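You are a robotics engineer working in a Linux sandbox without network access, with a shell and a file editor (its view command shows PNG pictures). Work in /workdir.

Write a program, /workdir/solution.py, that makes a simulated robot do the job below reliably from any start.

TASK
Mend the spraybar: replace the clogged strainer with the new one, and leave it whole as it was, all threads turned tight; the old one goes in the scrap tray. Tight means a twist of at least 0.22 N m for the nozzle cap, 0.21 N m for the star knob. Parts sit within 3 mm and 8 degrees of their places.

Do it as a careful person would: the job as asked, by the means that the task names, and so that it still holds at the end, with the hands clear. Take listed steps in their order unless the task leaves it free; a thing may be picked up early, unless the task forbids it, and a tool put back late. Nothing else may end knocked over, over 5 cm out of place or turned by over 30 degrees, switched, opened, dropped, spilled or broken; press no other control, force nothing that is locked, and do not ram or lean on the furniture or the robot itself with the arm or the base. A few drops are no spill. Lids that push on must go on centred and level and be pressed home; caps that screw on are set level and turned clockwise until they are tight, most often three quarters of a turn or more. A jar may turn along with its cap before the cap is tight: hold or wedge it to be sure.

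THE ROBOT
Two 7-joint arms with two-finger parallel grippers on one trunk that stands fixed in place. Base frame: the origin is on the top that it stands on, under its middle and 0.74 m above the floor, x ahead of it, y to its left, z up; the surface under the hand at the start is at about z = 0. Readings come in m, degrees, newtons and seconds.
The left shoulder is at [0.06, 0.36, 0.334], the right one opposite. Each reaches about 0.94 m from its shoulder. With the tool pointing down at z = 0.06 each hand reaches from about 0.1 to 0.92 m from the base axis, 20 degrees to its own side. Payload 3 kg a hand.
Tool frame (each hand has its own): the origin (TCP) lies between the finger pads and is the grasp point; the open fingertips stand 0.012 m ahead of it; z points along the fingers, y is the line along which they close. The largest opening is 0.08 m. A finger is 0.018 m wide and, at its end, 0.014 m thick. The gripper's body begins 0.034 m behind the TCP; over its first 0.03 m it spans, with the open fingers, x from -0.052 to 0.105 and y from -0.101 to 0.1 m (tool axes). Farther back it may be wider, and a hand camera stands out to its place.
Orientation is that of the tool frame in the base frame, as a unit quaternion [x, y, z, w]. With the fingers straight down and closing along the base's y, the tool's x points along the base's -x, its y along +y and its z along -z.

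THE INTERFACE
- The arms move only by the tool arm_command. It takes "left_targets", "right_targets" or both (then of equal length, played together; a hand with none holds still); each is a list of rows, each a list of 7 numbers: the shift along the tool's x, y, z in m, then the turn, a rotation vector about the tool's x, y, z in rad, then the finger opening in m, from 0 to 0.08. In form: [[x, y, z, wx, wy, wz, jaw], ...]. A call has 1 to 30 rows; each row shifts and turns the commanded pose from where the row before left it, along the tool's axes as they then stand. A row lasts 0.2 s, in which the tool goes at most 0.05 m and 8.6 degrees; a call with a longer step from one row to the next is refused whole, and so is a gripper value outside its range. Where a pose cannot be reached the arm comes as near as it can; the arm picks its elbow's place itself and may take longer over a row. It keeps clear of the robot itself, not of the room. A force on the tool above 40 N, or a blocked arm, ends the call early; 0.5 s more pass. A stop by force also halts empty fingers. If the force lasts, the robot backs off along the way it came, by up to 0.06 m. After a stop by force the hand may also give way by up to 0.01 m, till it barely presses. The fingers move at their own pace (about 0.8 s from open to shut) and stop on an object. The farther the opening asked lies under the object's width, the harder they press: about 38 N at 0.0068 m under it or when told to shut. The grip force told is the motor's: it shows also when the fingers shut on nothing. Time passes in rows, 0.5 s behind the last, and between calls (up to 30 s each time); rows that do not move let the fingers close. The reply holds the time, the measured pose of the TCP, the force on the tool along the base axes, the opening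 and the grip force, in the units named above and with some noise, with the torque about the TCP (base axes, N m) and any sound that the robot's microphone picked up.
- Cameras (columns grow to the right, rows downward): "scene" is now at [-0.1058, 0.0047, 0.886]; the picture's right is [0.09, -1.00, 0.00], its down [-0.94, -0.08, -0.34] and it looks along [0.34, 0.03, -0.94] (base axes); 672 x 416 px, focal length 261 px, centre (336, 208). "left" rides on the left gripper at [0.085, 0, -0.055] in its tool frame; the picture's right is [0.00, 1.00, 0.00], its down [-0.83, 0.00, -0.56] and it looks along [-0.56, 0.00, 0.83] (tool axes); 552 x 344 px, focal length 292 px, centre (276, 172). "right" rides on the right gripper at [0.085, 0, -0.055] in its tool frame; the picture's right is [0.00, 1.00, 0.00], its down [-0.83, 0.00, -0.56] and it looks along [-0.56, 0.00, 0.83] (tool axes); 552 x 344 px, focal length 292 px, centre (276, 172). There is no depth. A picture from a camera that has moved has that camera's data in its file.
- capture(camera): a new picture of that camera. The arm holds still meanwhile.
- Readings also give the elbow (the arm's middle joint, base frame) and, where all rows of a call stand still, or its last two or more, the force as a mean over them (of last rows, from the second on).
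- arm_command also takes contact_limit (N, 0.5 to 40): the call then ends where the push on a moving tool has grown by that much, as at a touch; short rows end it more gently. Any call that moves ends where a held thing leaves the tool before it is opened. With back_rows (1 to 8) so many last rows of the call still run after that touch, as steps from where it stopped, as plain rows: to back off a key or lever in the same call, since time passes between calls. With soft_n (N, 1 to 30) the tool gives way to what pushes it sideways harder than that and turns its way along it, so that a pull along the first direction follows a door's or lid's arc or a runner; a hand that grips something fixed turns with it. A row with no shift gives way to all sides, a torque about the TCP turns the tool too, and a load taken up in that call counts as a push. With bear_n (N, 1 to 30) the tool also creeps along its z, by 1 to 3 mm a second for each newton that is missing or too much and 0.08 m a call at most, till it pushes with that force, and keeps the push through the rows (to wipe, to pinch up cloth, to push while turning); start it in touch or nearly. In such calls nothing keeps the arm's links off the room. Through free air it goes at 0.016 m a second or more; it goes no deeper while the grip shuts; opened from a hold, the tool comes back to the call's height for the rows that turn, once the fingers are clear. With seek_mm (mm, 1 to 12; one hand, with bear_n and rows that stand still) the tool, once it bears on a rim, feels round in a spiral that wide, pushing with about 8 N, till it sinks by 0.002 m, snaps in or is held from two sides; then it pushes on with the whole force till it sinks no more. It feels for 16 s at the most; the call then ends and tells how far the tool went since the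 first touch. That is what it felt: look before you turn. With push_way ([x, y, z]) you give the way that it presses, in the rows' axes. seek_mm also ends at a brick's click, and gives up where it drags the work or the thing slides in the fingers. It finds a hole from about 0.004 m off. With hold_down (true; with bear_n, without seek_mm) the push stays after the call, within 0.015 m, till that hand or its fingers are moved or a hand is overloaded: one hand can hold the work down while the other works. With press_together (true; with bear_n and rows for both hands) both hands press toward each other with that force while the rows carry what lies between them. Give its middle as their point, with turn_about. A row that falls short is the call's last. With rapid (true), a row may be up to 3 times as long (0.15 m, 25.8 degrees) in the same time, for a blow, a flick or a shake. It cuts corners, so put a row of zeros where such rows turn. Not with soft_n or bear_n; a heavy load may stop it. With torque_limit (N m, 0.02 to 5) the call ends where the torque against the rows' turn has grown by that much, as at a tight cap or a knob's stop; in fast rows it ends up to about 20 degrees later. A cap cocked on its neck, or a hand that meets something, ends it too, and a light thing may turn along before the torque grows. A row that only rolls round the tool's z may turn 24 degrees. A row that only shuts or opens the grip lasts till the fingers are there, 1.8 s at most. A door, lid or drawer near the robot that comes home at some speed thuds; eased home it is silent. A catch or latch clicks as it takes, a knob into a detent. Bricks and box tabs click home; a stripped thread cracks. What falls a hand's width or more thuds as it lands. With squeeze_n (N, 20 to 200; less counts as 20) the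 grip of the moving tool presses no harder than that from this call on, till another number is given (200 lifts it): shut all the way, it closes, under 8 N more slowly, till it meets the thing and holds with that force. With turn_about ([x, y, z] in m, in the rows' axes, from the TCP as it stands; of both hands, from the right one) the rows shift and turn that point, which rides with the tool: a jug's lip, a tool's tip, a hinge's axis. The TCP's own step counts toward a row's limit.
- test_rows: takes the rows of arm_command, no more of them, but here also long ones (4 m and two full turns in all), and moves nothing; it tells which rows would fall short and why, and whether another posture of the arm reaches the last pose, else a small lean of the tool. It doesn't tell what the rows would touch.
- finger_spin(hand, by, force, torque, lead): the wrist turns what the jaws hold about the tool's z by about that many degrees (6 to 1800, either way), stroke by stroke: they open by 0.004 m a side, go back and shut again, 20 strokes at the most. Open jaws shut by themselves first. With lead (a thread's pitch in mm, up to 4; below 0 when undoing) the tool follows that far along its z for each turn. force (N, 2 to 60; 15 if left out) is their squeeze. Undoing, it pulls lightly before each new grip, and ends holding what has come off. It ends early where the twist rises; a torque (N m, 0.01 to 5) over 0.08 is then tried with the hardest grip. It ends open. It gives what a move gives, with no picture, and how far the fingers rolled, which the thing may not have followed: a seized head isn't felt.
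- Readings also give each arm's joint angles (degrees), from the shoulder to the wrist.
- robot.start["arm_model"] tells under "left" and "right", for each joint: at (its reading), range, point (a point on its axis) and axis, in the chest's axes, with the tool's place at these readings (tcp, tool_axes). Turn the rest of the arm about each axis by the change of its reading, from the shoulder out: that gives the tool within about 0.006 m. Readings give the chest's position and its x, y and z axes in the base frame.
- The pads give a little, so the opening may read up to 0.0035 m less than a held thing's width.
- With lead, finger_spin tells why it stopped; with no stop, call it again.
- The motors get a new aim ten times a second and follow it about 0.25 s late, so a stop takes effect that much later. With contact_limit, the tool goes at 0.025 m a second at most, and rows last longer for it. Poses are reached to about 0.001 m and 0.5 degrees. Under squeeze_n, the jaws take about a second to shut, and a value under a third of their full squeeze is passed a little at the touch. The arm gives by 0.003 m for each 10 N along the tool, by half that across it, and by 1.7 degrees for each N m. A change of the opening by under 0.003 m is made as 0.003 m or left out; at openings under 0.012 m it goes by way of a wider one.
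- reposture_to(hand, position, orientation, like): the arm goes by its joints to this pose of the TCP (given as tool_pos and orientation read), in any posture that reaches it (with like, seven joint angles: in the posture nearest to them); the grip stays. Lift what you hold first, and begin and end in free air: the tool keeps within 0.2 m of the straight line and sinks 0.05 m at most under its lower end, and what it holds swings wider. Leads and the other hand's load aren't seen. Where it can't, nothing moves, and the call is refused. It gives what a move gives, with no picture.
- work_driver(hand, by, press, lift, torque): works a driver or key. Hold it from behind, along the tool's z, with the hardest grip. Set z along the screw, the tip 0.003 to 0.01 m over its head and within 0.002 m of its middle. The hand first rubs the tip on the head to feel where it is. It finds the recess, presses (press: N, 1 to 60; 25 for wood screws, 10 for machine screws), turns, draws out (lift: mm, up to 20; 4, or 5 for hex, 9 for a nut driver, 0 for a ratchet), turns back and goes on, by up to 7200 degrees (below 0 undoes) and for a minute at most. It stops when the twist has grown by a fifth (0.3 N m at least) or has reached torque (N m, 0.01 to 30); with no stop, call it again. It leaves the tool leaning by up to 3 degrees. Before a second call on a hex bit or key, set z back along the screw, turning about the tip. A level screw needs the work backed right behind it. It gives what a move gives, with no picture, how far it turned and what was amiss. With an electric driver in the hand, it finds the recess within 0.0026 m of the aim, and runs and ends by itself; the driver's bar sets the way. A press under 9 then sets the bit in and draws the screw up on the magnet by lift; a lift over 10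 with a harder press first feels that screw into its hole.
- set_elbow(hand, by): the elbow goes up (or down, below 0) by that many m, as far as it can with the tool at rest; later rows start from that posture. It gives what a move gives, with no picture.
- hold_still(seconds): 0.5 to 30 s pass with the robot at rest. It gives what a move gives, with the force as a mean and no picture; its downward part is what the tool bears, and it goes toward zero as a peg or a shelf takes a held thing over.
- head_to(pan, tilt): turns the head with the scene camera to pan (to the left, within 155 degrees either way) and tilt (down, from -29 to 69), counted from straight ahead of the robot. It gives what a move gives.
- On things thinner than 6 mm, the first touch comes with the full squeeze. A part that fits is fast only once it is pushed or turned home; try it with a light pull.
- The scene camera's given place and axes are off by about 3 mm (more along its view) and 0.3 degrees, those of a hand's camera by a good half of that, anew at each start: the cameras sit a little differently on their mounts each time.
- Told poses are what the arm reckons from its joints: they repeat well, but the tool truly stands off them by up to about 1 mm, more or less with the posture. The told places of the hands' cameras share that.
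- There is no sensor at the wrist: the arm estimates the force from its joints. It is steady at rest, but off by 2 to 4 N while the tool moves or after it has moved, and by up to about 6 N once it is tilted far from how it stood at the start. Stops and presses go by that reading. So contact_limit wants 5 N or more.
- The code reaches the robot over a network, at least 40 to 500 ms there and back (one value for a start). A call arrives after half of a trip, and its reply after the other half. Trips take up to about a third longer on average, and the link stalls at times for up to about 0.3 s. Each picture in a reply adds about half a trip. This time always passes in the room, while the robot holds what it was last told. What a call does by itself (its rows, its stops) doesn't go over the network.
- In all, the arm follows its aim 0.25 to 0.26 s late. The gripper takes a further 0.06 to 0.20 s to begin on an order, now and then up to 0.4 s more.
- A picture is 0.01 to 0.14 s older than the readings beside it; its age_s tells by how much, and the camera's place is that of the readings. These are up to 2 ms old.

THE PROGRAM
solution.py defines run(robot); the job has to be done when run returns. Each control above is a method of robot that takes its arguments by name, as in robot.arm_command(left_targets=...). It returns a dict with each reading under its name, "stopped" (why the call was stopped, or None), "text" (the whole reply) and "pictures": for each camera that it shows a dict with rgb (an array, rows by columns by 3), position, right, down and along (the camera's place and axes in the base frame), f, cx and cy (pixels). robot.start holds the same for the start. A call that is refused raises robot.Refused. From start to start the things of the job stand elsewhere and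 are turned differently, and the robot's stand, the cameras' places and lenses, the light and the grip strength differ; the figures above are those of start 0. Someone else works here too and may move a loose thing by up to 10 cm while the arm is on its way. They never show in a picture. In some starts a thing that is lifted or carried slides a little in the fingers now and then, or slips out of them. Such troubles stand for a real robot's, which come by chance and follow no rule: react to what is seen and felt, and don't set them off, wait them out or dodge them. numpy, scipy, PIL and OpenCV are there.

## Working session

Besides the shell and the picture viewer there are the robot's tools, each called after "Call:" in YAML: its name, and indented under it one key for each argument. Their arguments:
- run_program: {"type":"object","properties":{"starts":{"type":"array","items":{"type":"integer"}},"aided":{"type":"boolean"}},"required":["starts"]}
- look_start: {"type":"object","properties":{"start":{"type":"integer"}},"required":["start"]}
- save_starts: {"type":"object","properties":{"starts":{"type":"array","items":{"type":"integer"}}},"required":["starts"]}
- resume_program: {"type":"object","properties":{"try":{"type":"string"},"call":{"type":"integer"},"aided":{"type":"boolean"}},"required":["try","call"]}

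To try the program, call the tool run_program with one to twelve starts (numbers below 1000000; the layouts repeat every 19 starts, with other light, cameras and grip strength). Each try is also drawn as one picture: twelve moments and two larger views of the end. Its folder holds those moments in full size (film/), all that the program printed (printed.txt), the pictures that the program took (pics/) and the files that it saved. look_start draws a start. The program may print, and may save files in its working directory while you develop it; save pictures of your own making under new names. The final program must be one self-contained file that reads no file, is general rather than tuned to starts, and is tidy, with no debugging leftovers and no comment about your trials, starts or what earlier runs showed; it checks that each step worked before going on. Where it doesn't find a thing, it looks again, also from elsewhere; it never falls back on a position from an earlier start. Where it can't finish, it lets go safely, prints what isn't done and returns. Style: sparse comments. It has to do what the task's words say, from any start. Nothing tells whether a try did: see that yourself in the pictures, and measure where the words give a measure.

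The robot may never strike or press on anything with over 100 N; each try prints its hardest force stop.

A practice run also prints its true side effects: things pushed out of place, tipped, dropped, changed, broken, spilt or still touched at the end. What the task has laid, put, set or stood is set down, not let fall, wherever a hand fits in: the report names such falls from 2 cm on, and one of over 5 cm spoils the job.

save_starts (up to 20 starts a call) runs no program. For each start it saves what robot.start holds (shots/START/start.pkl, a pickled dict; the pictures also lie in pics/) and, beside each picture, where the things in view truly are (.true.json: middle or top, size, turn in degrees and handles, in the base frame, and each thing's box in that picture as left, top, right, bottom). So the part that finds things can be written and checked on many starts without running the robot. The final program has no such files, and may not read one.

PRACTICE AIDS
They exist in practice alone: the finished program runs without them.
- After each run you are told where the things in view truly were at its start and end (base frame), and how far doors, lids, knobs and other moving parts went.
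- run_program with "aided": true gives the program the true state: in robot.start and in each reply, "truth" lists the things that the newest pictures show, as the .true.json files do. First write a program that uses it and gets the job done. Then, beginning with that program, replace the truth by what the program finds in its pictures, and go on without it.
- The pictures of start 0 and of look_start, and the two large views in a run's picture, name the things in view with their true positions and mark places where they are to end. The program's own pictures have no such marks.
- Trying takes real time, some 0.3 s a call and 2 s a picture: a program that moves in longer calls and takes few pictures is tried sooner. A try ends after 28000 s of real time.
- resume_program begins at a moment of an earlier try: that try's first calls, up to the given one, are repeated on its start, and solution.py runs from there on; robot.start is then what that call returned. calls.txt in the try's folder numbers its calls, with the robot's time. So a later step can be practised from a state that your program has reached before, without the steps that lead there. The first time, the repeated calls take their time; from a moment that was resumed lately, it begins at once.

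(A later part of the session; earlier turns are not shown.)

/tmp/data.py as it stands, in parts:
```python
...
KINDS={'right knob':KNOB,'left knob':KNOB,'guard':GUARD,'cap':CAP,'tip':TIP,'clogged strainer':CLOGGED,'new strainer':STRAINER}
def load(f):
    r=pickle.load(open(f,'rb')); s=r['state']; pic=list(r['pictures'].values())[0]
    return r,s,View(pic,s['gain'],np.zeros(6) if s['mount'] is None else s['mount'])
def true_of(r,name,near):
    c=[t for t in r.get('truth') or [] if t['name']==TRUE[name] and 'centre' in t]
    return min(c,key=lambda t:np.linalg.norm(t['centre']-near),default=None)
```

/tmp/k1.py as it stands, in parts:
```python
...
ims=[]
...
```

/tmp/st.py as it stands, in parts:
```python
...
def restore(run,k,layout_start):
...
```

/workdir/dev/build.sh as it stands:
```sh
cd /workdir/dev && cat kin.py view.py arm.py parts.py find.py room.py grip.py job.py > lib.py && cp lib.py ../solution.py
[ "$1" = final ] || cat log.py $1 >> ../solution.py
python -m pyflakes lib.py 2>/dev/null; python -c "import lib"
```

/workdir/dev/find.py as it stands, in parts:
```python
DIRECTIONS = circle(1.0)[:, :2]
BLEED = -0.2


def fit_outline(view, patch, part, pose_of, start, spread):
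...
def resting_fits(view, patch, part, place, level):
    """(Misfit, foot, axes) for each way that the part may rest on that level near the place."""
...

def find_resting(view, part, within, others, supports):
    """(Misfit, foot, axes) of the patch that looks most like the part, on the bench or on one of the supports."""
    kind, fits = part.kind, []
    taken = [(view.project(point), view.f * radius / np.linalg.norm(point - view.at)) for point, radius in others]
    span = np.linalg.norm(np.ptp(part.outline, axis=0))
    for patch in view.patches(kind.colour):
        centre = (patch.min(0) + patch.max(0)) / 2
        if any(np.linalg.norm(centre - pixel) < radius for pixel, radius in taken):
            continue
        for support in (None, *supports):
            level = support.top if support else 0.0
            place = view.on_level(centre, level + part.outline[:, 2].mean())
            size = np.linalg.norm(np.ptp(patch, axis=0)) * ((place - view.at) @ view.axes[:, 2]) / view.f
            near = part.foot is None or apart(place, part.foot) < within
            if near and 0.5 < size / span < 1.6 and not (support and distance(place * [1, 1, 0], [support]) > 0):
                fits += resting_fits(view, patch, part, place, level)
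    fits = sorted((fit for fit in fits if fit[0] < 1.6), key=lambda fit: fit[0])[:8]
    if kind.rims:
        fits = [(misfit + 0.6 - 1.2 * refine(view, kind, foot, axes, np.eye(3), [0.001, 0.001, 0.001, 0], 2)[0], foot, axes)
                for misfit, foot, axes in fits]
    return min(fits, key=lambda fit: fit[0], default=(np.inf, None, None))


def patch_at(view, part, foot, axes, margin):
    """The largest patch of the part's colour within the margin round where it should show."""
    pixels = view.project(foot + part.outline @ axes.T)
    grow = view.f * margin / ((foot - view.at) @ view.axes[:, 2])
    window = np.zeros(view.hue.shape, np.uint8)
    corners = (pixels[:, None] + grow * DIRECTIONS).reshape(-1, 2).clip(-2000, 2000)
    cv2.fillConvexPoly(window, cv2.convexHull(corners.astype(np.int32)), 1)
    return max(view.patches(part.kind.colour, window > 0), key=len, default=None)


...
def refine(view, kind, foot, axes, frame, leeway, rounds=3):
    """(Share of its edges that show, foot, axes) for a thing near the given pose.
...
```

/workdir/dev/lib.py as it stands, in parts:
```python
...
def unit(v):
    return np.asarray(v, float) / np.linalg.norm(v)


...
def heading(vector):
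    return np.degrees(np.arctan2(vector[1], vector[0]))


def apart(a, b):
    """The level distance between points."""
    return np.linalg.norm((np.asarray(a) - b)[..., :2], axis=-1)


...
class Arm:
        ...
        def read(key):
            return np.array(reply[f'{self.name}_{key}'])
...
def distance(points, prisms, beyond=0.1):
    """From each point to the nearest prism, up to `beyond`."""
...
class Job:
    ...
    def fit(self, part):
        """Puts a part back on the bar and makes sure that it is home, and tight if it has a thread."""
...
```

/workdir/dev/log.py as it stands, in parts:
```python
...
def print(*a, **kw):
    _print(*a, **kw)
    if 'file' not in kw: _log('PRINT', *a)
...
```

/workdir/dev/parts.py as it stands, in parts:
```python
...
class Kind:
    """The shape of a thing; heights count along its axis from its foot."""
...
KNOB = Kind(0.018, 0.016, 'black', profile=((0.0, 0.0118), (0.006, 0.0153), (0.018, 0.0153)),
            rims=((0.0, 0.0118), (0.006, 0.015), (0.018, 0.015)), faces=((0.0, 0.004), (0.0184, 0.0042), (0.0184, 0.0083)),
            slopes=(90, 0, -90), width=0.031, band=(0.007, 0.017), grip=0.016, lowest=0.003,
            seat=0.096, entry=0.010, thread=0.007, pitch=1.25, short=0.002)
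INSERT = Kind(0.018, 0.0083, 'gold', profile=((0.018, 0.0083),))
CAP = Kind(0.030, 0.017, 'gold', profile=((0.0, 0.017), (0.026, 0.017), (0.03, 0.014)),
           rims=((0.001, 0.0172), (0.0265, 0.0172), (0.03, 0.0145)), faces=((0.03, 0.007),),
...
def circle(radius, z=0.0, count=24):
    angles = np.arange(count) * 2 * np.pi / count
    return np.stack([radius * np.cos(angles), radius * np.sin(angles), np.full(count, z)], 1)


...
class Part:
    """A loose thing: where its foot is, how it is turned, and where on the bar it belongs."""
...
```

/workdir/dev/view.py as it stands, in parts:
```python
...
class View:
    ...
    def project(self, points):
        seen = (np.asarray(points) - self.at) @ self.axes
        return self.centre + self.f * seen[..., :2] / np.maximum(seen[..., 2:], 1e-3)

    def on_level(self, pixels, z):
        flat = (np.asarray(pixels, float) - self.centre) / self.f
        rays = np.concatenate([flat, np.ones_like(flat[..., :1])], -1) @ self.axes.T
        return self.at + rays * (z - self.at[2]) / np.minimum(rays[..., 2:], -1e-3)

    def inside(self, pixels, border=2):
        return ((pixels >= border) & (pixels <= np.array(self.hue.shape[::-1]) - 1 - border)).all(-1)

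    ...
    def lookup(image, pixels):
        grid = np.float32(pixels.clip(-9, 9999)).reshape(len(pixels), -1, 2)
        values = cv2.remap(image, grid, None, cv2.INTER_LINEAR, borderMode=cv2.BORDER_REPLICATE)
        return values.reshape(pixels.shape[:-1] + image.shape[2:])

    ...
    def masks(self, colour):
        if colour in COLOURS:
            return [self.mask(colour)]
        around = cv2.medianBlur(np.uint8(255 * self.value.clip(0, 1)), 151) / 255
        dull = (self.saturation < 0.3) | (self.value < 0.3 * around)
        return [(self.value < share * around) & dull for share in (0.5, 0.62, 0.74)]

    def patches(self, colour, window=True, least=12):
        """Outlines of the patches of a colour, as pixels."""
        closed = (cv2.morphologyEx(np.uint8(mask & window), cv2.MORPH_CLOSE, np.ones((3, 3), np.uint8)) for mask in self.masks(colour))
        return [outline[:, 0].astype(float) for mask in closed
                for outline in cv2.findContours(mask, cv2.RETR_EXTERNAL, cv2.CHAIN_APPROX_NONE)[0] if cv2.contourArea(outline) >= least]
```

```bash
cd /workdir && for f in /tmp/lg.sh /tmp/odd.sh /tmp/m.py /tmp/data.py /tmp/st.py /tmp/k2.py /tmp/where.py; do echo "=== $f"; cat $f; done; ls /tmp/*.py /tmp/*.pk; ls runs; diff <(sed -n 1,1530p runs/026_start97/solution.py) dev/lib.py | head -120
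```

```text
=== /tmp/lg.sh
# compact log: lg.sh run [grep -v pattern]
grep -v "spin \|calibrated\|? test\|on seat .* True\|PRINT the" runs/$1/log.txt | sed 's/  */ /g; s/\[ /[/g; s/ \]/]/g' | awk '{k=$3" "$4" "$5" "$NF; if ($0 ~ /spot .* False$/) {n++; next} if (n) {print "   (" n " x spot False)"; n=0} print}' | cut -c1-${2:-150}
=== /tmp/odd.sh
for r in "$@"; do echo "=== $r"; grep -a "!\|False\|None\|PRINT\|FAILED\|TIGHT\|relay\|lowered\|TROUBLE\|DROPPED\|Error" runs/$r/log.txt | grep -v "spot new strainer False\|short by -\?[0-4]\.[0-9]$" | sed 's/  */ /g; s/\[ /[/g; s/ \]/]/g; s/the commanded pose.*//' | uniq -f2 -c | sed 's/^ *1 //' | cut -c1-170; done
=== /tmp/m.py
import sys,pickle,glob,numpy as np,cv2
from PIL import Image
# usage: m.py out cols scale pkl...
out,cols,scale=sys.argv[1],int(sys.argv[2]),float(sys.argv[3])
ims=[]
for f in sys.argv[4:]:
    r=pickle.load(open(f,'rb')); pic=list(r['pictures'].values())[0]
    im=np.ascontiguousarray(pic['rgb']); im=cv2.resize(im,None,fx=scale,fy=scale,interpolation=cv2.INTER_AREA if scale<1 else cv2.INTER_CUBIC)
    cv2.putText(im,f.split('/')[-1][:-4],(3,14),0,.45,(255,0,255),1); ims.append(im)
while len(ims)%cols: ims.append(ims[0]*0)
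Image.fromarray(np.vstack([np.hstack(ims[i:i+cols]) for i in range(0,len(ims),cols)])).save(out)
=== /tmp/data.py
import sys,glob,pickle; sys.path.insert(0,'/workdir/dev')
from lib import *
np.set_printoptions(precision=2,suppress=True,linewidth=200)
TRUE={'right knob': 'star knob', 'left knob': 'star knob', 'guard': 'nozzle guard', 'cap': 'nozzle cap', 'tip': 'brass tip','clogged strainer': 'clogged strainer', 'new strainer': 'new strainer'}
KINDS={'right knob':KNOB,'left knob':KNOB,'guard':GUARD,'cap':CAP,'tip':TIP,'clogged strainer':CLOGGED,'new strainer':STRAINER}
def load(f):
    r=pickle.load(open(f,'rb')); s=r['state']; pic=list(r['pictures'].values())[0]
    return r,s,View(pic,s['gain'],np.zeros(6) if s['mount'] is None else s['mount'])
def true_of(r,name,near):
    c=[t for t in r.get('truth') or [] if t['name']==TRUE[name] and 'centre' in t]
    return min(c,key=lambda t:np.linalg.norm(t['centre']-near),default=None)
=== /tmp/st.py
import sys; sys.path.insert(0,'/workdir/dev')
from fake import *
def restore(run,k,layout_start):
    r=Fake(layout_start); j=Dry(r); r.job=j; j.robot=r; j.verbose=2; j.n=layout_start
    st=pickle.load(open(f'/workdir/runs/{run}/step{k}.st','rb')); arm={a.name:a for a in j.arms}
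    for q,d in zip(j.room.parts,st['parts']): q.__dict__.update(d); q.finder=arm.get(d['finder'])
    j.room.things={k:[Prism(*p) for p in v] for k,v in st['things'].items()}
    j.bar,j.bar_axes,j.bare,j.arm=st['bar'],st['bar_axes'],st['bare'],arm[st['arm']]
    for a in j.arms: a.mount=np.zeros(6); a.posture(READY_JOINTS if a is j.arm else PARKED_JOINTS)
    return j
=== /tmp/k2.py
exec(open('/tmp/data.py').read())
import time
D=pickle.load(open('/tmp/knobs.pk','rb')); rows=[]; t0=time.time()
for f,t,px,d in D:
    v=load(f)[2]; P=Part('k',KNOB); P.foot=np.array(t['centre'])*[1,1,0]
    mf,ft,ax=find_resting(v,P,0.03,[],[])
    if ft is None: rows.append((t['tilt'],d,9,-1,0,0)); continue
    e=(np.array(t['centre'])-ft-ax[:,2]*0.009)*1e3
    rows.append((t['tilt'],d,mf,np.degrees(np.arccos(ax[2,2].clip(-1,1))),np.hypot(*e[:2]),-(e@unit(v.axes[:,1]*[1,1,0]))))
r=np.array(rows); print('%.2f s each'%((time.time()-t0)/len(D))); pickle.dump(r,open('/tmp/k2.pk','wb'))
for tilt in (0,90,180):
  for lo,hi in ((0,.17),(.17,.3),(.3,1)):
    q=r[(abs(r[:,0]-tilt)<20)&(r[:,1]>lo)&(r[:,1]<=hi)]
    if not len(q): continue
    fnd=q[:,2]<1.2; good=fnd&(abs(q[:,3]-tilt)<20)
    print(tilt,lo,hi,'n',len(q),'found',fnd.sum(),'right',good.sum(),'misfit',np.percentile(q[good,2],[50,90]) if good.any() else '','err',np.percentile(q[good,4],[50,90,100]) if good.any() else '','bias %.1f'%q[good,5].mean(),'wrong',q[fnd&~good][:,2:4].round(1).tolist()[:6])
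=== /tmp/where.py
import sys,pickle,glob,numpy as np
run,name,a,b=sys.argv[1],sys.argv[2],int(sys.argv[3]),int(sys.argv[4])
for f in sorted(glob.glob(f'/workdir/runs/{run}/s*.pkl')):
    n=int(f.split('/')[-1][1:4])
    if a<=n<=b:
        r=pickle.load(open(f,'rb'))
        print(n,[(t['centre'],t['tilt']) for t in r['truth'] if t['name']==name and 'centre' in t and t['centre'][2]<0.088],end='; ')
print()
/tmp/data.py
/tmp/draw.py
/tmp/g.py
/tmp/g2.py
/tmp/g3.py
/tmp/h.py
/tmp/job_022.py
/tmp/k1.py
/tmp/k2.pk
/tmp/k2.py
/tmp/knobs.pk
/tmp/m.py
/tmp/o.py
/tmp/probe.py
/tmp/rings.py
/tmp/st.py
/tmp/t.py
/tmp/t1.py
/tmp/t2.py
/tmp/t3.py
/tmp/v.py
/tmp/where.py
/tmp/z.py
002_start1
003_start4
004_start4
005_start4
006_start4
007_start4
008_start4
009_start4
010_start0
010_start18
010_start5
011_start0
011_start2
012_start0
012_start10
012_start11
012_start2
012_start3
012_start9
013_start4
014_start4
015_start4
016_start4
017_start4
019_start4
020_start13
022_start0
022_start18
022_start4
022_start7
023_start4
024_start0
024_start18
024_start4
024_start5
025_start1
025_start12
025_start7
025_start8
026_start100
026_start101
026_start104
026_start105
026_start106
026_start108
026_start109
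026_start110
026_start111
026_start112
026_start97
026_start98
192,196c192,203
<     def blobs(self, mask, least=12):
<         """Outlines of the mask's patches, as pixels."""
<         closed = cv2.morphologyEx(mask.astype(np.uint8), cv2.MORPH_CLOSE, np.ones((3, 3), np.uint8))
<         outlines = cv2.findContours(closed, cv2.RETR_EXTERNAL, cv2.CHAIN_APPROX_NONE)[0]
<         return [o[:, 0].astype(float) for o in outlines if cv2.contourArea(o) >= least]
---
>     def masks(self, colour):
>         if colour in COLOURS:
>             return [self.mask(colour)]
>         around = cv2.medianBlur(np.uint8(255 * self.value.clip(0, 1)), 151) / 255
>         dull = (self.saturation < 0.3) | (self.value < 0.3 * around)
>         return [(self.value < share * around) & dull for share in (0.5, 0.62, 0.74)]
> 
>     def patches(self, colour, window=True, least=12):
>         """Outlines of the patches of a colour, as pixels."""
>         closed = (cv2.morphologyEx(np.uint8(mask & window), cv2.MORPH_CLOSE, np.ones((3, 3), np.uint8)) for mask in self.masks(colour))
>         return [outline[:, 0].astype(float) for mask in closed
>                 for outline in cv2.findContours(mask, cv2.RETR_EXTERNAL, cv2.CHAIN_APPROX_NONE)[0] if cv2.contourArea(outline) >= least]
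334a342
>     faces: tuple = ()     # the same for those on its two ends
348,351c356,360
< KNOB = Kind(0.018, 0.016, 'gold', profile=((0.0, 0.008), (0.006, 0.0155), (0.018, 0.0155)), patch=((0.018, 0.0083),),
<             rims=((0.0184, 0.0042), (0.0184, 0.0083)), slopes=(90,),
<             width=0.031, band=(0.007, 0.017), grip=0.016, lowest=0.003, seat=0.096, entry=0.010, thread=0.007, pitch=1.25,
<             short=0.002)
---
> KNOB = Kind(0.018, 0.016, 'black', profile=((0.0, 0.0118), (0.006, 0.0153), (0.018, 0.0153)),
>             rims=((0.0, 0.0118), (0.006, 0.015), (0.018, 0.015)), faces=((0.0, 0.004), (0.0184, 0.0042), (0.0184, 0.0083)),
>             slopes=(90, 0, -90), width=0.031, band=(0.007, 0.017), grip=0.016, lowest=0.003,
>             seat=0.096, entry=0.010, thread=0.007, pitch=1.25, short=0.002)
> INSERT = Kind(0.018, 0.0083, 'gold', profile=((0.018, 0.0083),))
353,354c362,364
<            rims=((0.001, 0.0172), (0.0265, 0.0172), (0.03, 0.0145), (0.03, 0.007)), slopes=(90, 0, -90),
<            width=0.034, band=(0.01, 0.026), grip=0.024, lowest=0.005, seat=0.060, entry=0.042, thread=0.008, pitch=3.0)
---
>            rims=((0.001, 0.0172), (0.0265, 0.0172), (0.03, 0.0145)), faces=((0.03, 0.007),),
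>            slopes=(90, 0, -90), width=0.034, band=(0.01, 0.026), grip=0.024, lowest=0.005,
>            seat=0.060, entry=0.042, thread=0.008, pitch=3.0)
356,357c366,368
<            rims=((0.005, 0.0104), (0.008, 0.0104), (0.024, 0.0046), (0.024, 0.002)), slopes=(90, 52, -16),
<            width=0.0125, band=(0.01, 0.021), grip=0.0215, lowest=0.009, seat=0.078, entry=0.005, slant=16, short=0.0028)
---
>            rims=((0.005, 0.0104), (0.008, 0.0104), (0.024, 0.0046)), faces=((0.024, 0.002),),
>            slopes=(90, 52, -16), width=0.0125, band=(0.01, 0.021), grip=0.0215, lowest=0.009,
>            seat=0.078, entry=0.005, slant=16, short=0.0028)
360,361c371,373
<                 rims=((0.0, 0.0065), (0.025, 0.0106), (0.034, 0.0104), (0.034, 0.0046)), slopes=(90, 8, -90),
<                 width=0.021, band=(0.026, 0.034), grip=0.0375, lowest=0.02, seat=0.049, entry=0.026, slant=47, short=0.012)
---
>                 rims=((0.0, 0.0065), (0.025, 0.0106), (0.034, 0.0104)), faces=((0.034, 0.0046),),
>                 slopes=(90, 8, -90), width=0.021, band=(0.026, 0.034), grip=0.0375, lowest=0.02,
>                 seat=0.049, entry=0.026, slant=47, short=0.012)
474c486
<     for patch in view.blobs(view.mask(kind.colour)):
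---
>     for patch in view.patches(kind.colour):
499c511
<     return max(view.blobs(view.mask(part.kind.colour) & (window > 0)), key=len, default=None)
---
>     return max(view.patches(part.kind.colour, window > 0), key=len, default=None)
513c525
<     spots = [view.on_level(p.mean(0), 0.104) for p in view.blobs(view.mask('gold'), 8) if len(p) < 70]
---
>     spots = [view.on_level(p.mean(0), 0.104) for p in view.patches('gold', least=8) if len(p) < 70]
580c592
<     points, tangents = joined([ring_edge(r, z) for z, r in kind.rims])
---
>     points, tangents = joined([ring_edge(r, z) for z, r in kind.rims + kind.faces])
582c594,596
<     seen = ((points * sight)[:, :2].sum(1) > 0) | ((points[:, 2] > 0.8 * kind.height) == (sight[:, 2] > 0))
---
>     seen = (points * sight)[:, :2].sum(1) > 0
>     seen[24 * len(kind.rims):] = False
>     seen |= (points[:, 2] > 0.8 * kind.height) == (sight[:, 2] > 0)
1505,1530d1518
< 
< 
< import pickle, sys, time, traceback, os, re
< np.set_printoptions(precision=4, suppress=True, linewidth=250)
< _LOG = open('log.txt', 'w')
< _print = print
< def print(*a, **kw):
<     _print(*a, **kw)
<     if 'file' not in kw: _log('PRINT', *a)
< _S = dict(job=None, calls=0, drop=None, keep=True)
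< _TRUE = {'right knob': 'star knob', 'left knob': 'star knob', 'guard': 'nozzle guard', 'cap': 'nozzle cap', 'tip': 'brass tip',
<          'clogged strainer': 'clogged strainer', 'new strainer': 'new strainer', 'tray': 'scrap tray', 'block': 'strainer block'}
< def _log(*a):
<     print('[%d %4.0f]' % (_S['calls'], max(arm.reply['t'] for arm in _S['job'].arms)), *a, file=_LOG, flush=True)
< def _truth(part, middle):
<     c = [t for t in _S.get('truth') or [] if t['name'] == _TRUE[part.name] and 'centre' in t]
<     return min(c, key=lambda t: np.linalg.norm(t['centre'] - middle), default=None)
< def _cmp(part, foot, axes):
<     m = foot + axes[:, 2] * part.kind.height / 2; t = _truth(part, m)
<     lean = '%.0f' % np.degrees(np.arccos(np.clip(axes[2, 2], -1, 1)))
<     return 'lean ' + lean if t is None else 'err %s lean %s/%s' % (((t['centre'] - m) * 1e3).round(1), lean, t['tilt'])
< class _Robot:
<     def __init__(self, robot): self._r = robot; self.start = robot.start; self.Refused = robot.Refused
<     def __getattr__(self, name):
<         def call(**kw):
<             job = _S['job']
```

```bash
cd /workdir && export OMP_NUM_THREADS=1 && cat /tmp/k1.py; cat > /tmp/k3.py <<'E'
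exec(open('/tmp/data.py').read())
from PIL import Image
D=pickle.load(open('/tmp/knobs.pk','rb')); ims=[]
for tilt in (0,90,180):
    S=[x for x in D if abs(x[1]['tilt']-tilt)<20]; S.sort(key=lambda x:x[3]); print(tilt,len(S))
    for k in np.linspace(0,len(S)-1,10).astype(int):
        f,t,px,d=S[k]; r,s,v=load(f); rgb=list(r['pictures'].values())[0]['rgb']
        h=v.f*0.03/d
        M=np.float32([[64/h,0,64-px[0]*64/h],[0,64/h,64-px[1]*64/h]]); im=cv2.warpAffine(np.asarray(rgb),M,(128,128),flags=cv2.INTER_CUBIC)
        cv2.putText(im,'%.2f'%d,(2,12),0,.4,(255,0,255),1); ims.append(im)
Image.fromarray(np.vstack([np.hstack(ims[i:i+10]) for i in range(0,30,10)])).save('/tmp/o.png')
E
python /tmp/k3.py
```

```text
exec(open('/tmp/data.py').read())
from PIL import Image
import random
D=[]
for f in sorted(glob.glob('runs/02[456]_start*/s*.pkl')):
    r=pickle.load(open(f,'rb')); pic=list(r['pictures'].values())[0]; v=None
    for t in r['truth'] or []:
        if t['name']=='star knob' and 'centre' in t and t['centre'][2]<0.02 and not (r['state']['held'] or '').endswith('knob'):
            v=v or load(f)[2]; px=v.project(np.array(t['centre'])); d=(np.array(t['centre'])-v.at)@v.axes[:,2]
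            if d>0 and v.inside(px,30) and not (px[1]>235 and abs(px[0]-276)>40): D.append((f,t,px,d))
pickle.dump(D,open('/tmp/knobs.pk','wb')); print(len(D),sum(t['tilt']>20 for _,t,_,_ in D))
random.seed(1); odd=[x for x in D if x[1]['tilt']>20]; up=[x for x in D if x[1]['tilt']<20]
ims=[]
for f,t,px,d in random.sample(odd,18)+random.sample(up,18):
    v=load(f)[2]; bg=cv2.medianBlur(np.uint8(v.value.clip(0,1)*255),151)/255
    m=v.value<0.55*bg; h=int(0.035*v.f/d)
    im=np.uint8((v.rgb*0.5/np.median(v.value)).clip(0,1)*255); 
    M=np.float32([[80/h,0,80-px[0]*80/h],[0,80/h,80-px[1]*80/h]])
    im=cv2.warpAffine(im,M,(160,160),flags=cv2.INTER_CUBIC); mm=cv2.warpAffine(np.uint8(m)*255,M,(160,160))>127
    cv2.drawContours(im,cv2.findContours(np.uint8(mm),cv2.RETR_LIST,cv2.CHAIN_APPROX_NONE)[0],-1,(255,0,255),1)
    cv2.putText(im,'%d %.2f'%(t['tilt'],d),(2,12),0,.4,(255,255,0),1); ims.append(im)
Image.fromarray(np.vstack([np.hstack(ims[i:i+9]) for i in range(0,36,9)])).save('/tmp/a.png')
0 153
90 38
180 14
```

View /tmp/o.png

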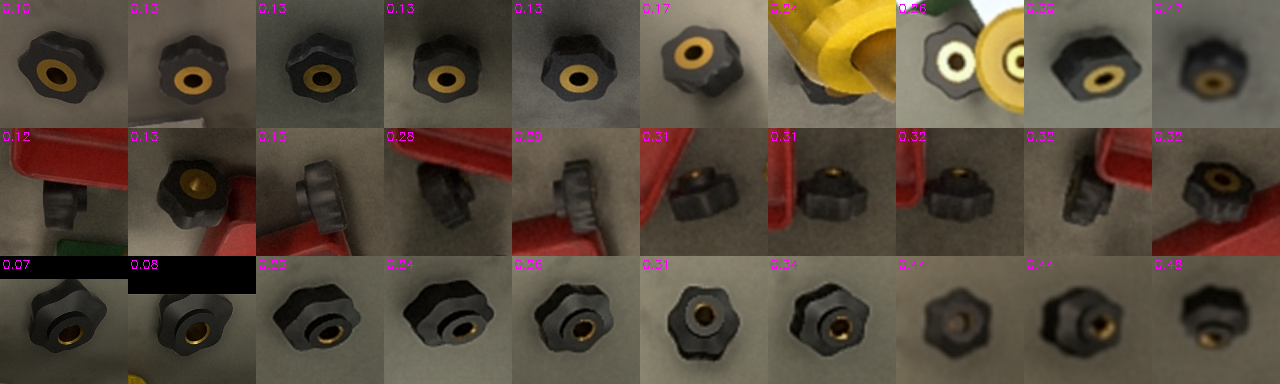

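```bash
cd /workdir && export OMP_NUM_THREADS=1 && python - <<'E'
import re
p='dev/parts.py'; s=open(p).read()
a=s.index("KNOB = Kind("); b=s.index("CAP = Kind(")
s=s[:a]+'''KNOB = Kind(0.018, 0.016, 'gold', profile=((0.0, 0.0118), (0.006, 0.0153), (0.018, 0.0153)), patch=((0.018, 0.0083),),
            rims=((0.0, 0.0118), (0.006, 0.015), (0.018, 0.015)), faces=((0.0, 0.004), (0.0184, 0.0042), (0.0184, 0.0083)),
            slopes=(90, 0, -90), width=0.031, band=(0.007, 0.017), grip=0.016, lowest=0.003,
            seat=0.096, entry=0.010, thread=0.007, pitch=1.25, short=0.002)
KNOB_BODY = replace(KNOB, colour='black', patch=())
'''+s[b:]
open(p,'w').write(s)
p='dev/find.py'; s=open(p).read()
a=s.index("def find_resting("); b=s.index("def patch_at(")
s=s[:a]+'''def patch_fits(view, part, looks, within, others, supports):
    """Resting fits for the patches that are of the size and colour of `looks`, and near enough to the part's last place."""
    taken = [(view.project(point), view.f * radius / np.linalg.norm(point - view.at)) for point, radius in others]
    span = np.linalg.norm(np.ptp(looks.outline, axis=0))
    for patch in view.patches(looks.kind.colour):
        centre = (patch.min(0) + patch.max(0)) / 2
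        if any(np.linalg.norm(centre - pixel) < radius for pixel, radius in taken):
            continue
        for support in (None, *supports):
            level = support.top if support else 0.0
            place = view.on_level(centre, level + looks.outline[:, 2].mean())
            size = np.linalg.norm(np.ptp(patch, axis=0)) * ((place - view.at) @ view.axes[:, 2]) / view.f
            near = part.foot is None or apart(place, part.foot) < within
            if near and 0.5 < size / span < 1.6 and not (support and distance(place * [1, 1, 0], [support]) > 0):
                yield from resting_fits(view, patch, looks, place, level)


def knob_agrees(view, foot, axes):
    """Whether the picture has a bright ring on the knob's top, or a plain hub, whichever end shows."""
    front = unit(view.at - foot) @ axes[:, 2]
    ring, rim = np.median(view.lookup(view.value, view.project(
        foot + np.array([circle(r, KNOB.height * (front > 0)) for r in (0.0062, 0.0105)]) @ axes.T)), axis=1)
    return abs(front) < 0.3 or (ring > 1.3 * rim) == (front > 0)


def find_resting(view, part, within, others, supports):
    """(Misfit, foot, axes) of the patch that looks most like the part, on the bench or on one of the supports."""
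    fits = list(patch_fits(view, part, part, within, others, supports))
    if part.kind is KNOB:
        fits = [fit for fit in fits if unit(view.at - fit[1]) @ fit[2][:, 2] > 0.3]
        fits += [(misfit + BONUS, *pose) for misfit, *pose in patch_fits(view, part, Part('', KNOB_BODY), within, others, supports)]
        fits = [fit for fit in fits if knob_agrees(view, *fit[1:])]
    fits = sorted((fit for fit in fits if fit[0] < 1.6), key=lambda fit: fit[0])[:8]
    if part.kind.rims:
        fits = [(misfit + 0.6 - 1.2 * refine(view, part.kind, foot, axes, np.eye(3), [0.001, 0.001, 0.001, 0], 2)[0], foot, axes)
                for misfit, foot, axes in fits]
    return min(fits, key=lambda fit: fit[0], default=(np.inf, None, None))


'''+s[b:]
s=s.replace("BLEED = -0.2\n","BLEED = -0.2\nBONUS = 0.0\n")
open(p,'w').write(s)
E
sh dev/build.sh; python /tmp/k2.py
```

```text
0.20 s each
0 0 0.17 n 85 found 84 right 84 misfit [-0.06  0.15] err [0.85 1.45 2.66] bias 0.5 wrong []
0 0.17 0.3 n 50 found 33 right 32 misfit [-0.1   0.09] err [1.38 1.91 2.39] bias 0.2 wrong [[0.5, 90.0]]
0 0.3 1 n 18 found 17 right 14 misfit [-0.07  0.07] err [1.81 2.52 2.71] bias 0.1 wrong [[0.2, 90.0], [0.1, 90.0], [0.4, 90.0]]
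90 0 0.17 n 9 found 2 right 2 misfit [0.76 0.84] err [1.55 1.86 1.94] bias 1.1 wrong []
90 0.17 0.3 n 10 found 8 right 8 misfit [0.87 1.11] err [1.35 4.5  6.31] bias -0.5 wrong []
90 0.3 1 n 19 found 14 right 10 misfit [0.69 1.04] err [1.64 2.55 3.5 ] bias 0.2 wrong [[0.5, 0.0], [0.5, 0.0], [0.7, 0.0], [0.3, 0.0]]
180 0 0.17 n 2 found 2 right 2 misfit [1.02 1.04] err [0.97 1.15 1.19] bias 0.9 wrong []
180 0.17 0.3 n 5 found 5 right 3 misfit [0.31 0.44] err [3.21 4.95 5.38] bias -2.1 wrong [[0.5, 90.0], [1.0, 90.0]]
180 0.3 1 n 7 found 7 right 4 misfit [0.16 0.35] err [2.18 3.05 3.21] bias -0.7 wrong [[0.8, 90.0], [0.1, 90.0], [-0.0, 0.0]]
```

```bash
cd /workdir && export OMP_NUM_THREADS=1 && cat > /tmp/k4.py <<'E'
exec(open('/tmp/data.py').read())
from PIL import Image
D=pickle.load(open('/tmp/knobs.pk','rb')); R=pickle.load(open('/tmp/k2.pk','rb')); ims=[]
for (f,t,px,d),q in zip(D,R):
    if q[2]<1.2 and abs(q[3]-q[0])<20: continue
    r,s,v=load(f); rgb=list(r['pictures'].values())[0]['rgb']
    h=v.f*0.03/d
    M=np.float32([[64/h,0,64-px[0]*64/h],[0,64/h,64-px[1]*64/h]]); im=cv2.warpAffine(np.asarray(rgb),M,(128,128),flags=cv2.INTER_CUBIC)
    for m,c in zip(v.masks('black'),((255,0,255),(0,255,255),(0,255,0))):
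        mm=cv2.warpAffine(np.uint8(m)*255,M,(128,128))>127
        cv2.drawContours(im,cv2.findContours(np.uint8(mm),cv2.RETR_EXTERNAL,cv2.CHAIN_APPROX_NONE)[0],-1,c,1)
    cv2.putText(im,'%.2f %d>%d %.1f'%(d,q[0],q[3],q[2]),(2,12),0,.38,(255,255,0),1); ims.append((q[0],im))
ims=[i for _,i in sorted(ims,key=lambda x:x[0])]
while len(ims)%10: ims.append(ims[0]*0)
Image.fromarray(np.vstack([np.hstack(ims[i:i+10]) for i in range(0,len(ims),10)])).save('/tmp/o.png')
E
python /tmp/k4.py
```

```text
(no output)
```

View /tmp/o.png

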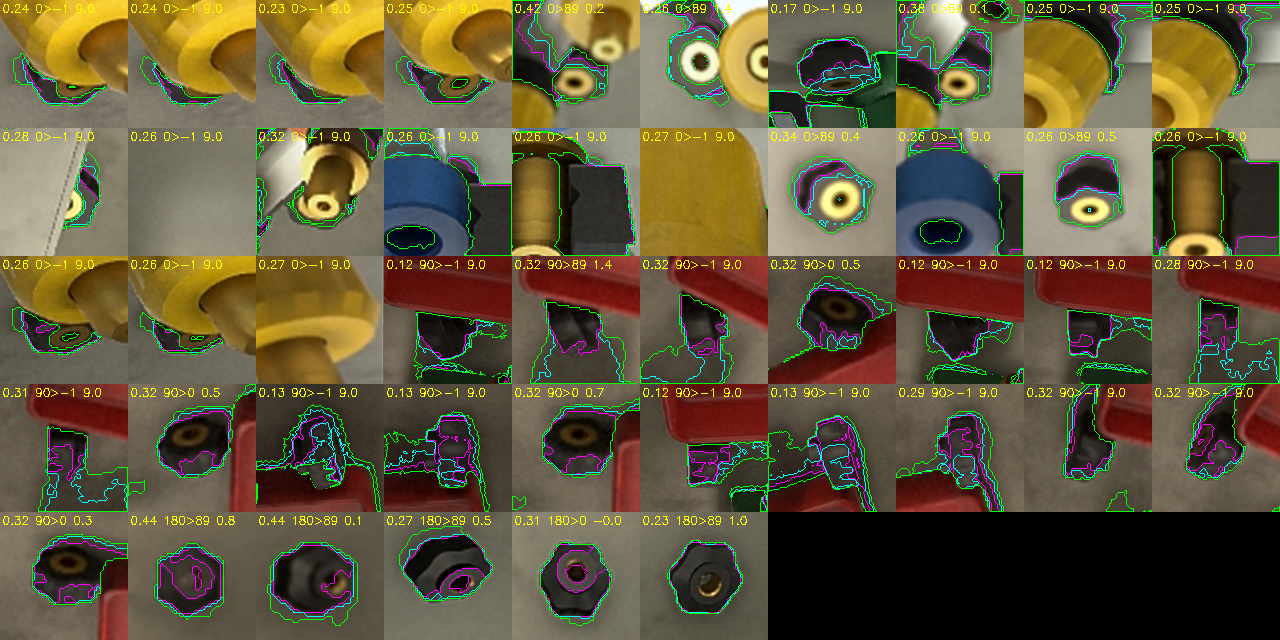

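```bash
cd /workdir && export OMP_NUM_THREADS=1 && python - <<'E'
p='dev/find.py'; s=open(p).read()
a=s.index("def find_resting("); b=s.index("def patch_at(")
s=s[:a]+'''def find_resting(view, part, within, others, supports):
    """(Misfit, foot, axes) of what looks most like the part, on the bench or on one of the supports."""
    kind, fits = part.kind, list(patch_fits(view, part, part, within, others, supports))
    if kind is KNOB:
        fits = [fit for fit in fits if unit(view.at - fit[1]) @ fit[2][:, 2] > 0.3]
        fits += patch_fits(view, part, Part('', KNOB_BODY), within, others, supports)
    if kind.rims and part.foot is not None:
        match, foot, axes = refine(view, kind, part.foot, part.axes, np.eye(3), [0.004, 0.004, 0.001, 0])
        if match > 0.5 and view.inside(view.project(foot + part.outline @ axes.T)).mean() > 0.5:
            fits.append((0.55, foot, axes))
    fits = sorted((fit for fit in fits if fit[0] < 1.6 and (kind is not KNOB or knob_agrees(view, *fit[1:]))),
                  key=lambda fit: fit[0])[:8]
    if kind.rims:
        fits = [(misfit + 0.6 - 1.2 * refine(view, kind, foot, axes, np.eye(3), [0.001, 0.001, 0.001, 0], 2)[0], foot, axes)
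                for misfit, foot, axes in fits]
    return min(fits, key=lambda fit: fit[0], default=(np.inf, None, None))


'''+s[b:]
s=s.replace("BONUS = 0.0\n","")
open(p,'w').write(s)
E
sh dev/build.sh; python /tmp/k2.py
cat > /tmp/reg.py <<'E'
exec(open('/tmp/data.py').read())
import time
rows={}
for f in sorted(glob.glob('runs/02[456]_start*/s*_take.pkl')+glob.glob('runs/02[456]_start*/s*_set_down.pkl')):
    r,s,v=load(f)
    if not r.get('truth'): continue
    c=[(np.linalg.norm((q[0]-s['p'])[:2]),n) for n,q in s['parts'].items() if q[0] is not None and not q[2] and n in KINDS and n!='guard']
    if not c or min(c)[0]>0.04: continue
    n=min(c)[1]; P=Part(n,KINDS[n]); P.foot,P.axes=s['parts'][n][:2]
    t=true_of(r,n,P.middle)
    mf,ft,ax=find_resting(v,P,0.1,[],[])
    if t is None or np.linalg.norm(t['centre']-P.middle)>0.1:
        if mf<1.2: print('ghost',f,n,mf)
        continue
    if mf>=1.2: print('miss',f,n,round(mf,2),t['centre'],t['tilt']); continue
    e=(np.array(t['centre'])-ft-ax[:,2]*P.kind.height/2)*1e3; lean=np.degrees(np.arccos(ax[2,2].clip(-1,1)))
    if abs(lean-t['tilt'])>15 or np.linalg.norm(e)>3.5: print('wrong',f,n,round(mf,2),e,round(lean),t['tilt'])
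    else: rows.setdefault(n,[]).append((mf,np.hypot(*e[:2])))
for n,q in rows.items(): print(n,len(q),np.percentile(q,[50,90,100],axis=0).T.ravel())
E
python /tmp/reg.py
```

```text
0.22 s each
0 0 0.17 n 85 found 84 right 84 misfit [-0.06  0.15] err [0.86 1.45 1.75] bias 0.4 wrong []
0 0.17 0.3 n 50 found 38 right 38 misfit [-0.06  0.29] err [1.38 1.96 3.45] bias 0.3 wrong []
0 0.3 1 n 18 found 18 right 17 misfit [0.   0.12] err [1.74 2.3  2.71] bias 0.4 wrong [[0.1, 90.0]]
90 0 0.17 n 9 found 2 right 2 misfit [0.76 0.84] err [1.55 1.86 1.94] bias 1.1 wrong []
90 0.17 0.3 n 10 found 8 right 8 misfit [0.87 1.11] err [1.35 4.5  6.31] bias -0.5 wrong []
90 0.3 1 n 19 found 15 right 10 misfit [0.69 1.04] err [1.64 2.55 3.5 ] bias 0.2 wrong [[0.5, 0.0], [0.3, 0.0], [0.7, 0.0], [0.3, 0.0], [0.3, 0.0]]
180 0 0.17 n 2 found 2 right 2 misfit [1.02 1.04] err [0.97 1.15 1.19] bias 0.9 wrong []
180 0.17 0.3 n 5 found 5 right 3 misfit [0.31 0.44] err [3.21 4.95 5.38] bias -2.1 wrong [[0.5, 90.0], [1.0, 90.0]]
180 0.3 1 n 7 found 7 right 4 misfit [0.16 0.35] err [2.18 3.05 3.21] bias -0.7 wrong [[0.8, 90.0], [0.1, 90.0], [-0.0, 0.0]]
wrong runs/024_start0/s229_set_down.pkl clogged strainer -0.0 [ 3.85 -0.74  4.  ] 0 0
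wrong runs/024_start18/s231_set_down.pkl clogged strainer 0.01 [-1.38 -3.59  4.  ] 0 0
miss runs/025_start12/s092_take.pkl right knob inf [0.242, -0.214, 0.015] 90
miss runs/025_start12/s115_take.pkl right knob inf [0.242, -0.214, 0.015] 90
miss runs/025_start12/s127_take.pkl right knob inf [0.251, -0.212, 0.016] 90
miss runs/025_start12/s147_take.pkl right knob 1.27 [0.251, -0.212, 0.016] 90
miss runs/025_start12/s159_take.pkl right knob inf [0.261, -0.213, 0.016] 90
miss runs/025_start12/s178_take.pkl right knob inf [0.261, -0.213, 0.016] 90
miss runs/025_start12/s190_take.pkl right knob 1.74 [0.272, -0.214, 0.015] 90
wrong runs/026_start100/s260_set_down.pkl clogged strainer -0.08 [2.53 3.16 4.  ] 0 0
miss runs/026_start100/s463_take.pkl left knob 1.29 [0.352, 0.367, 0.009] 0
wrong runs/026_start101/s238_set_down.pkl clogged strainer 0.21 [-2.44 -1.58  4.  ] 0 0
wrong runs/026_start104/s245_set_down.pkl clogged strainer -0.18 [-1.13  1.92  4.  ] 0 0
wrong runs/026_start105/s247_set_down.pkl clogged strainer -0.14 [-0.53  2.77  4.  ] 0 0
wrong runs/026_start106/s245_set_down.pkl clogged strainer -0.07 [-1.13  1.7   4.  ] 0 0
wrong runs/026_start108/s242_set_down.pkl clogged strainer 0.01 [3.49 1.36 4.  ] 0 0
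wrong runs/026_start109/s237_set_down.pkl clogged strainer 0.1 [4.23 1.2  4.  ] 0 0
wrong runs/026_start110/s246_set_down.pkl clogged strainer 0.12 [-2.64 -2.07  4.  ] 0 0
wrong runs/026_start111/s264_set_down.pkl clogged strainer -0.02 [ 3.58 -2.6   4.  ] 0 0
wrong runs/026_start112/s252_set_down.pkl clogged strainer 0.05 [-3.12 -2.01  4.  ] 0 0
wrong runs/026_start97/s247_set_down.pkl clogged strainer 0.02 [-2.89 -1.79  4.  ] 0 0
wrong runs/026_start98/s249_set_down.pkl clogged strainer -0.11 [1.55 1.35 4.  ] 0 0
right knob 31 [-0.14  0.19  0.86  0.9   1.44  1.94]
left knob 36 [-0.01  0.17  0.2   0.68  1.34  1.63]
cap 32 [-0.01  0.1   0.3   0.7   1.48  1.95]
tip 44 [-0.01  0.21  0.66  0.73  1.53  1.87]
new strainer 27 [0.07 0.28 0.44 0.71 1.62 2.02]
clogged strainer 2 [0.26 0.35 0.37 0.82 1.07 1.14]
```

```bash
cd /workdir && for r in 026_start106 026_start105 026_start100; do echo "== $r"; sh /tmp/lg.sh $r 200 | sed -n '/STEP 7/,/STEP 8/p' | head -50; done; cat dev/layouts.py; cat /tmp/draw.py
```

```text
== 026_start106
[245 747] == STEP 7 fit the new strainer
[253 771] hover new strainer ('r [0.248 0.357 0.055] yaw 147 tilt -0 roll 12', 'jaw 0.033', 'TIGHT', 'relay')
[254 771] spot new strainer True [0.216 0.365 0.007] err [1. -0.5 -0.2] lean 82/82
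[256 772] ! move take ['stopped in row 4 (right hand): the force on the tool changed by as much as was asked; the ']
[262 778] hover new strainer ('r [0.247 0.36 0.056] yaw 158 tilt -8 roll 12', 'jaw 0.030', 'TIGHT', 'relay')
[263 778] spot new strainer True [0.215 0.365 0.007] err [1.3 -0.6 -0.2] lean 82/82
[272 787] hold new strainer r [0.247 0.36 0.036] yaw 159 tilt -8 roll 12 op 0.0202 dz -16.4 err [0.8 -1.1 1.7] lean 81/82
[272 787] PRINT Stopped: no room for the new strainer. Not done: fit the new strainer; fit the tip; fit the cap; fit the guard; fit the left knob; fit the right knob
[272 787] cpu 19 s
== 026_start105
[247 756] == STEP 7 fit the new strainer
[247 756] hover new strainer None
[247 756] PRINT Stopped: no hand fits at the new strainer. Not done: fit the new strainer; fit the tip; fit the cap; fit the guard; fit the left knob; fit the right knob
[250 762] cpu 17 s
== 026_start100
[260 954] == STEP 7 fit the new strainer
[268 976] hover new strainer ('r [0.188 0.308 0.073] yaw 127 tilt -15 roll 23', 'jaw 0.034', 'TIGHT', 'relay')
[269 976] spot new strainer True [0.185 0.313 0.] err [-1.6 1.2 0.] lean 0/0
[278 986] hold new strainer r [0.19 0.308 0.051] yaw 127 tilt -15 roll 23 op 0.0214 dz 0.8 err [2.6 5.9 -0.2] lean 23/3
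[289 996] hold new strainer r [0.283 0.246 0.054] yaw -113 tilt -17 roll -0 op 0.0214 dz 0.1 err [-5.8 -1.4 1.1] lean 0/26
[297 1005] spot new strainer True [0.264 0.244 0.007] err [0.5 -0.3 -0.2] lean 82/81
[300 1016] hover new strainer ('r [0.295 0.231 0.05] yaw -23 tilt 25 roll -0', 'jaw 0.033', '', 'relay')
[301 1016] spot new strainer True [0.265 0.243 0.007] err [-0.6 0.3 -0.2] lean 82/81
[310 1025] hold new strainer r [0.295 0.23 0.03] yaw -21 tilt 25 roll -0 op 0.0201 dz -13.6 err [-0.7 1.2 1.3] lean 82/82
[322 1039] hold new strainer r [0.372 -0.236 0.032] yaw 9 tilt 25 roll 0 op 0.0201 dz -13.3 err [-0.4 0.9 1.5] lean 82/81
[330 1047] spot new strainer True [0.339 -0.24 0.007] err [0.1 -0.3 -0.2] lean 82/82
[333 1056] hover new strainer ('r [0.372 -0.236 0.052] yaw -172 tilt -21 roll -0', 'jaw 0.033', '', 'relay')
[334 1056] spot new strainer True [0.337 -0.24 0.007] err [1.9 -0.2 -0.2] lean 82/82
[343 1065] hold new strainer r [0.37 -0.236 0.031] yaw -173 tilt -21 roll 0 op 0.0201 dz -12.3 err [1.7 0.1 2.] lean 75/82
[354 1075] hold new strainer r [0.342 -0.275 0.052] yaw 67 tilt 53 roll 0 op 0.0201 dz -12.3 err [0.8 2.1 1.7] lean 1/7
[362 1084] spot new strainer True [0.341 -0.276 0.] err [-0.8 -0.2 0.] lean 0/0
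[364 1089] hover new strainer ('r [0.342 -0.276 0.071] yaw 22 tilt 15 roll -0', 'jaw 0.033', '', '')
[365 1089] spot new strainer True [0.34 -0.276 0.] err [-0.5 0. 0.] lean 0/0
[377 1107] hold new strainer r [0.212 0.095 0.126] yaw -0 tilt 16 roll -0 op 0.0201 dz -1.8 err [-0.8 1.1 0.3] lean 0/1
[385 1118] == STEP 8 fit the tip
import json,glob,numpy as np,cv2
def layout(s):
    T={}
    for f in glob.glob(f'/workdir/shots/{s}/pics/*.true.json'):
        d=json.load(open(f))
        d=d if isinstance(d,list) else d.get('things',d)
        for t in d: T.setdefault(t['name'],{})[tuple(t.get('centre',t.get('top',t.get('middle'))))]=t
    return T
if __name__=='__main__':
    for s in range(19):
        T=layout(s)
        print(s,{k:[(c[:2],t.get('yaw')) for c,t in v.items()] for k,v in T.items() if k in('leaflet','new strainer','nozzle guard','clogged strainer') or k not in ('brass tip','nozzle cap','star knob','scrap tray')})
import sys; sys.path.insert(0,'/workdir/dev')
from layouts import *
S=330
def px(x,y): return int((0.78-y)*S),int((0.88-x)*S)
tiles=[]
extra={9:(.317,.233)}
for s in range(19):
    T=layout(s); im=np.full((int(1.0*S),int(1.56*S),3),235,np.uint8)
    def box(c,sz,yaw,col):
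        a=np.radians(yaw); u=np.array([np.cos(a),np.sin(a)]); v=np.array([-u[1],u[0]])
        P=[np.array(c[:2])+i*sz[0]/2*u+j*sz[1]/2*v for i,j in((1,1),(1,-1),(-1,-1),(-1,1))]
        cv2.fillPoly(im,[np.array([px(*p) for p in P])],col)
    b=list(T['nozzle guard'])[0]
    for sd,col in((1,(0,150,0)),(-1,(200,0,200))):
        cv2.circle(im,px(.06,.36*sd),int(.07*S),(120,120,120),-1)
        for r in(.33,.8): cv2.circle(im,px(.06,.36*sd),int(r*S),col,1)
    box((0.02,0),(0.12,0.09),0,(60,60,60))
    box(b,(0.44,0.06),-90,(90,90,90)); box((b[0],b[1]-.335),(.13,.11),0,(0,0,200))
    k=list(T.get('strainer block',{}).values())
    box(k[0]['centre'] if k else (b[0]-.01,b[1]+.29),(0.07,0.09),k[0]['yaw'] if k else -90,(40,100,160))
    cv2.circle(im,px(b[0]+.43,b[1]-.55),int(.03*S),(0,120,255),-1); box((b[0]+.43,b[1]+.52),(.12,.08),-86,(150,150,0))
    cv2.line(im,px(b[0]+.525,-.75),px(b[0]+.525,.75),(0,0,0),2)
    l=list(T['leaflet'].values())[0]; box(l['centre'],l['size'],l['yaw'],(255,255,255))
    for c in T.get('new strainer',{}): cv2.circle(im,px(*c[:2]),4,(255,0,0),-1)
    cv2.putText(im,str(s),(5,25),0,0.9,(0,0,0),2)
    tiles.append(cv2.copyMakeBorder(im,1,1,1,1,0))
tiles.append(tiles[0]*0)
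cv2.imwrite('/tmp/m.png',np.vstack([np.hstack(tiles[i:i+4]) for i in range(0,20,4)]))
```

```bash
cd /workdir && export OMP_NUM_THREADS=1 && python /tmp/draw.py; cat > /tmp/t4.py <<'E'
exec(open('/tmp/st.py').read())
for run,l in (('026_start105',10),('026_start106',11),('026_start100',5)):
    j=restore(run,7,l); print(run,'bar',j.bar,heading(j.bar_axes[:,0]),'new',j.new.foot,j.new.axes[:,2],'block',j.block.foot)
E
python /tmp/t4.py
```

```text
026_start105 bar [0.26 0.1  0.  ] 90.06410090528203 new [0.224 0.265 0.   ] [0. 0. 1.] block [0.25  0.389 0.   ]
026_start106 bar [0.26 0.1  0.  ] 89.83509407075483 new [0.216 0.363 0.007] [ 0.964 -0.226  0.139] block [0.173 0.326 0.   ]
026_start100 bar [0.21  0.049 0.   ] 89.99395593751916 new [0.183 0.312 0.   ] [0. 0. 1.] block [0.196 0.374 0.   ]
```

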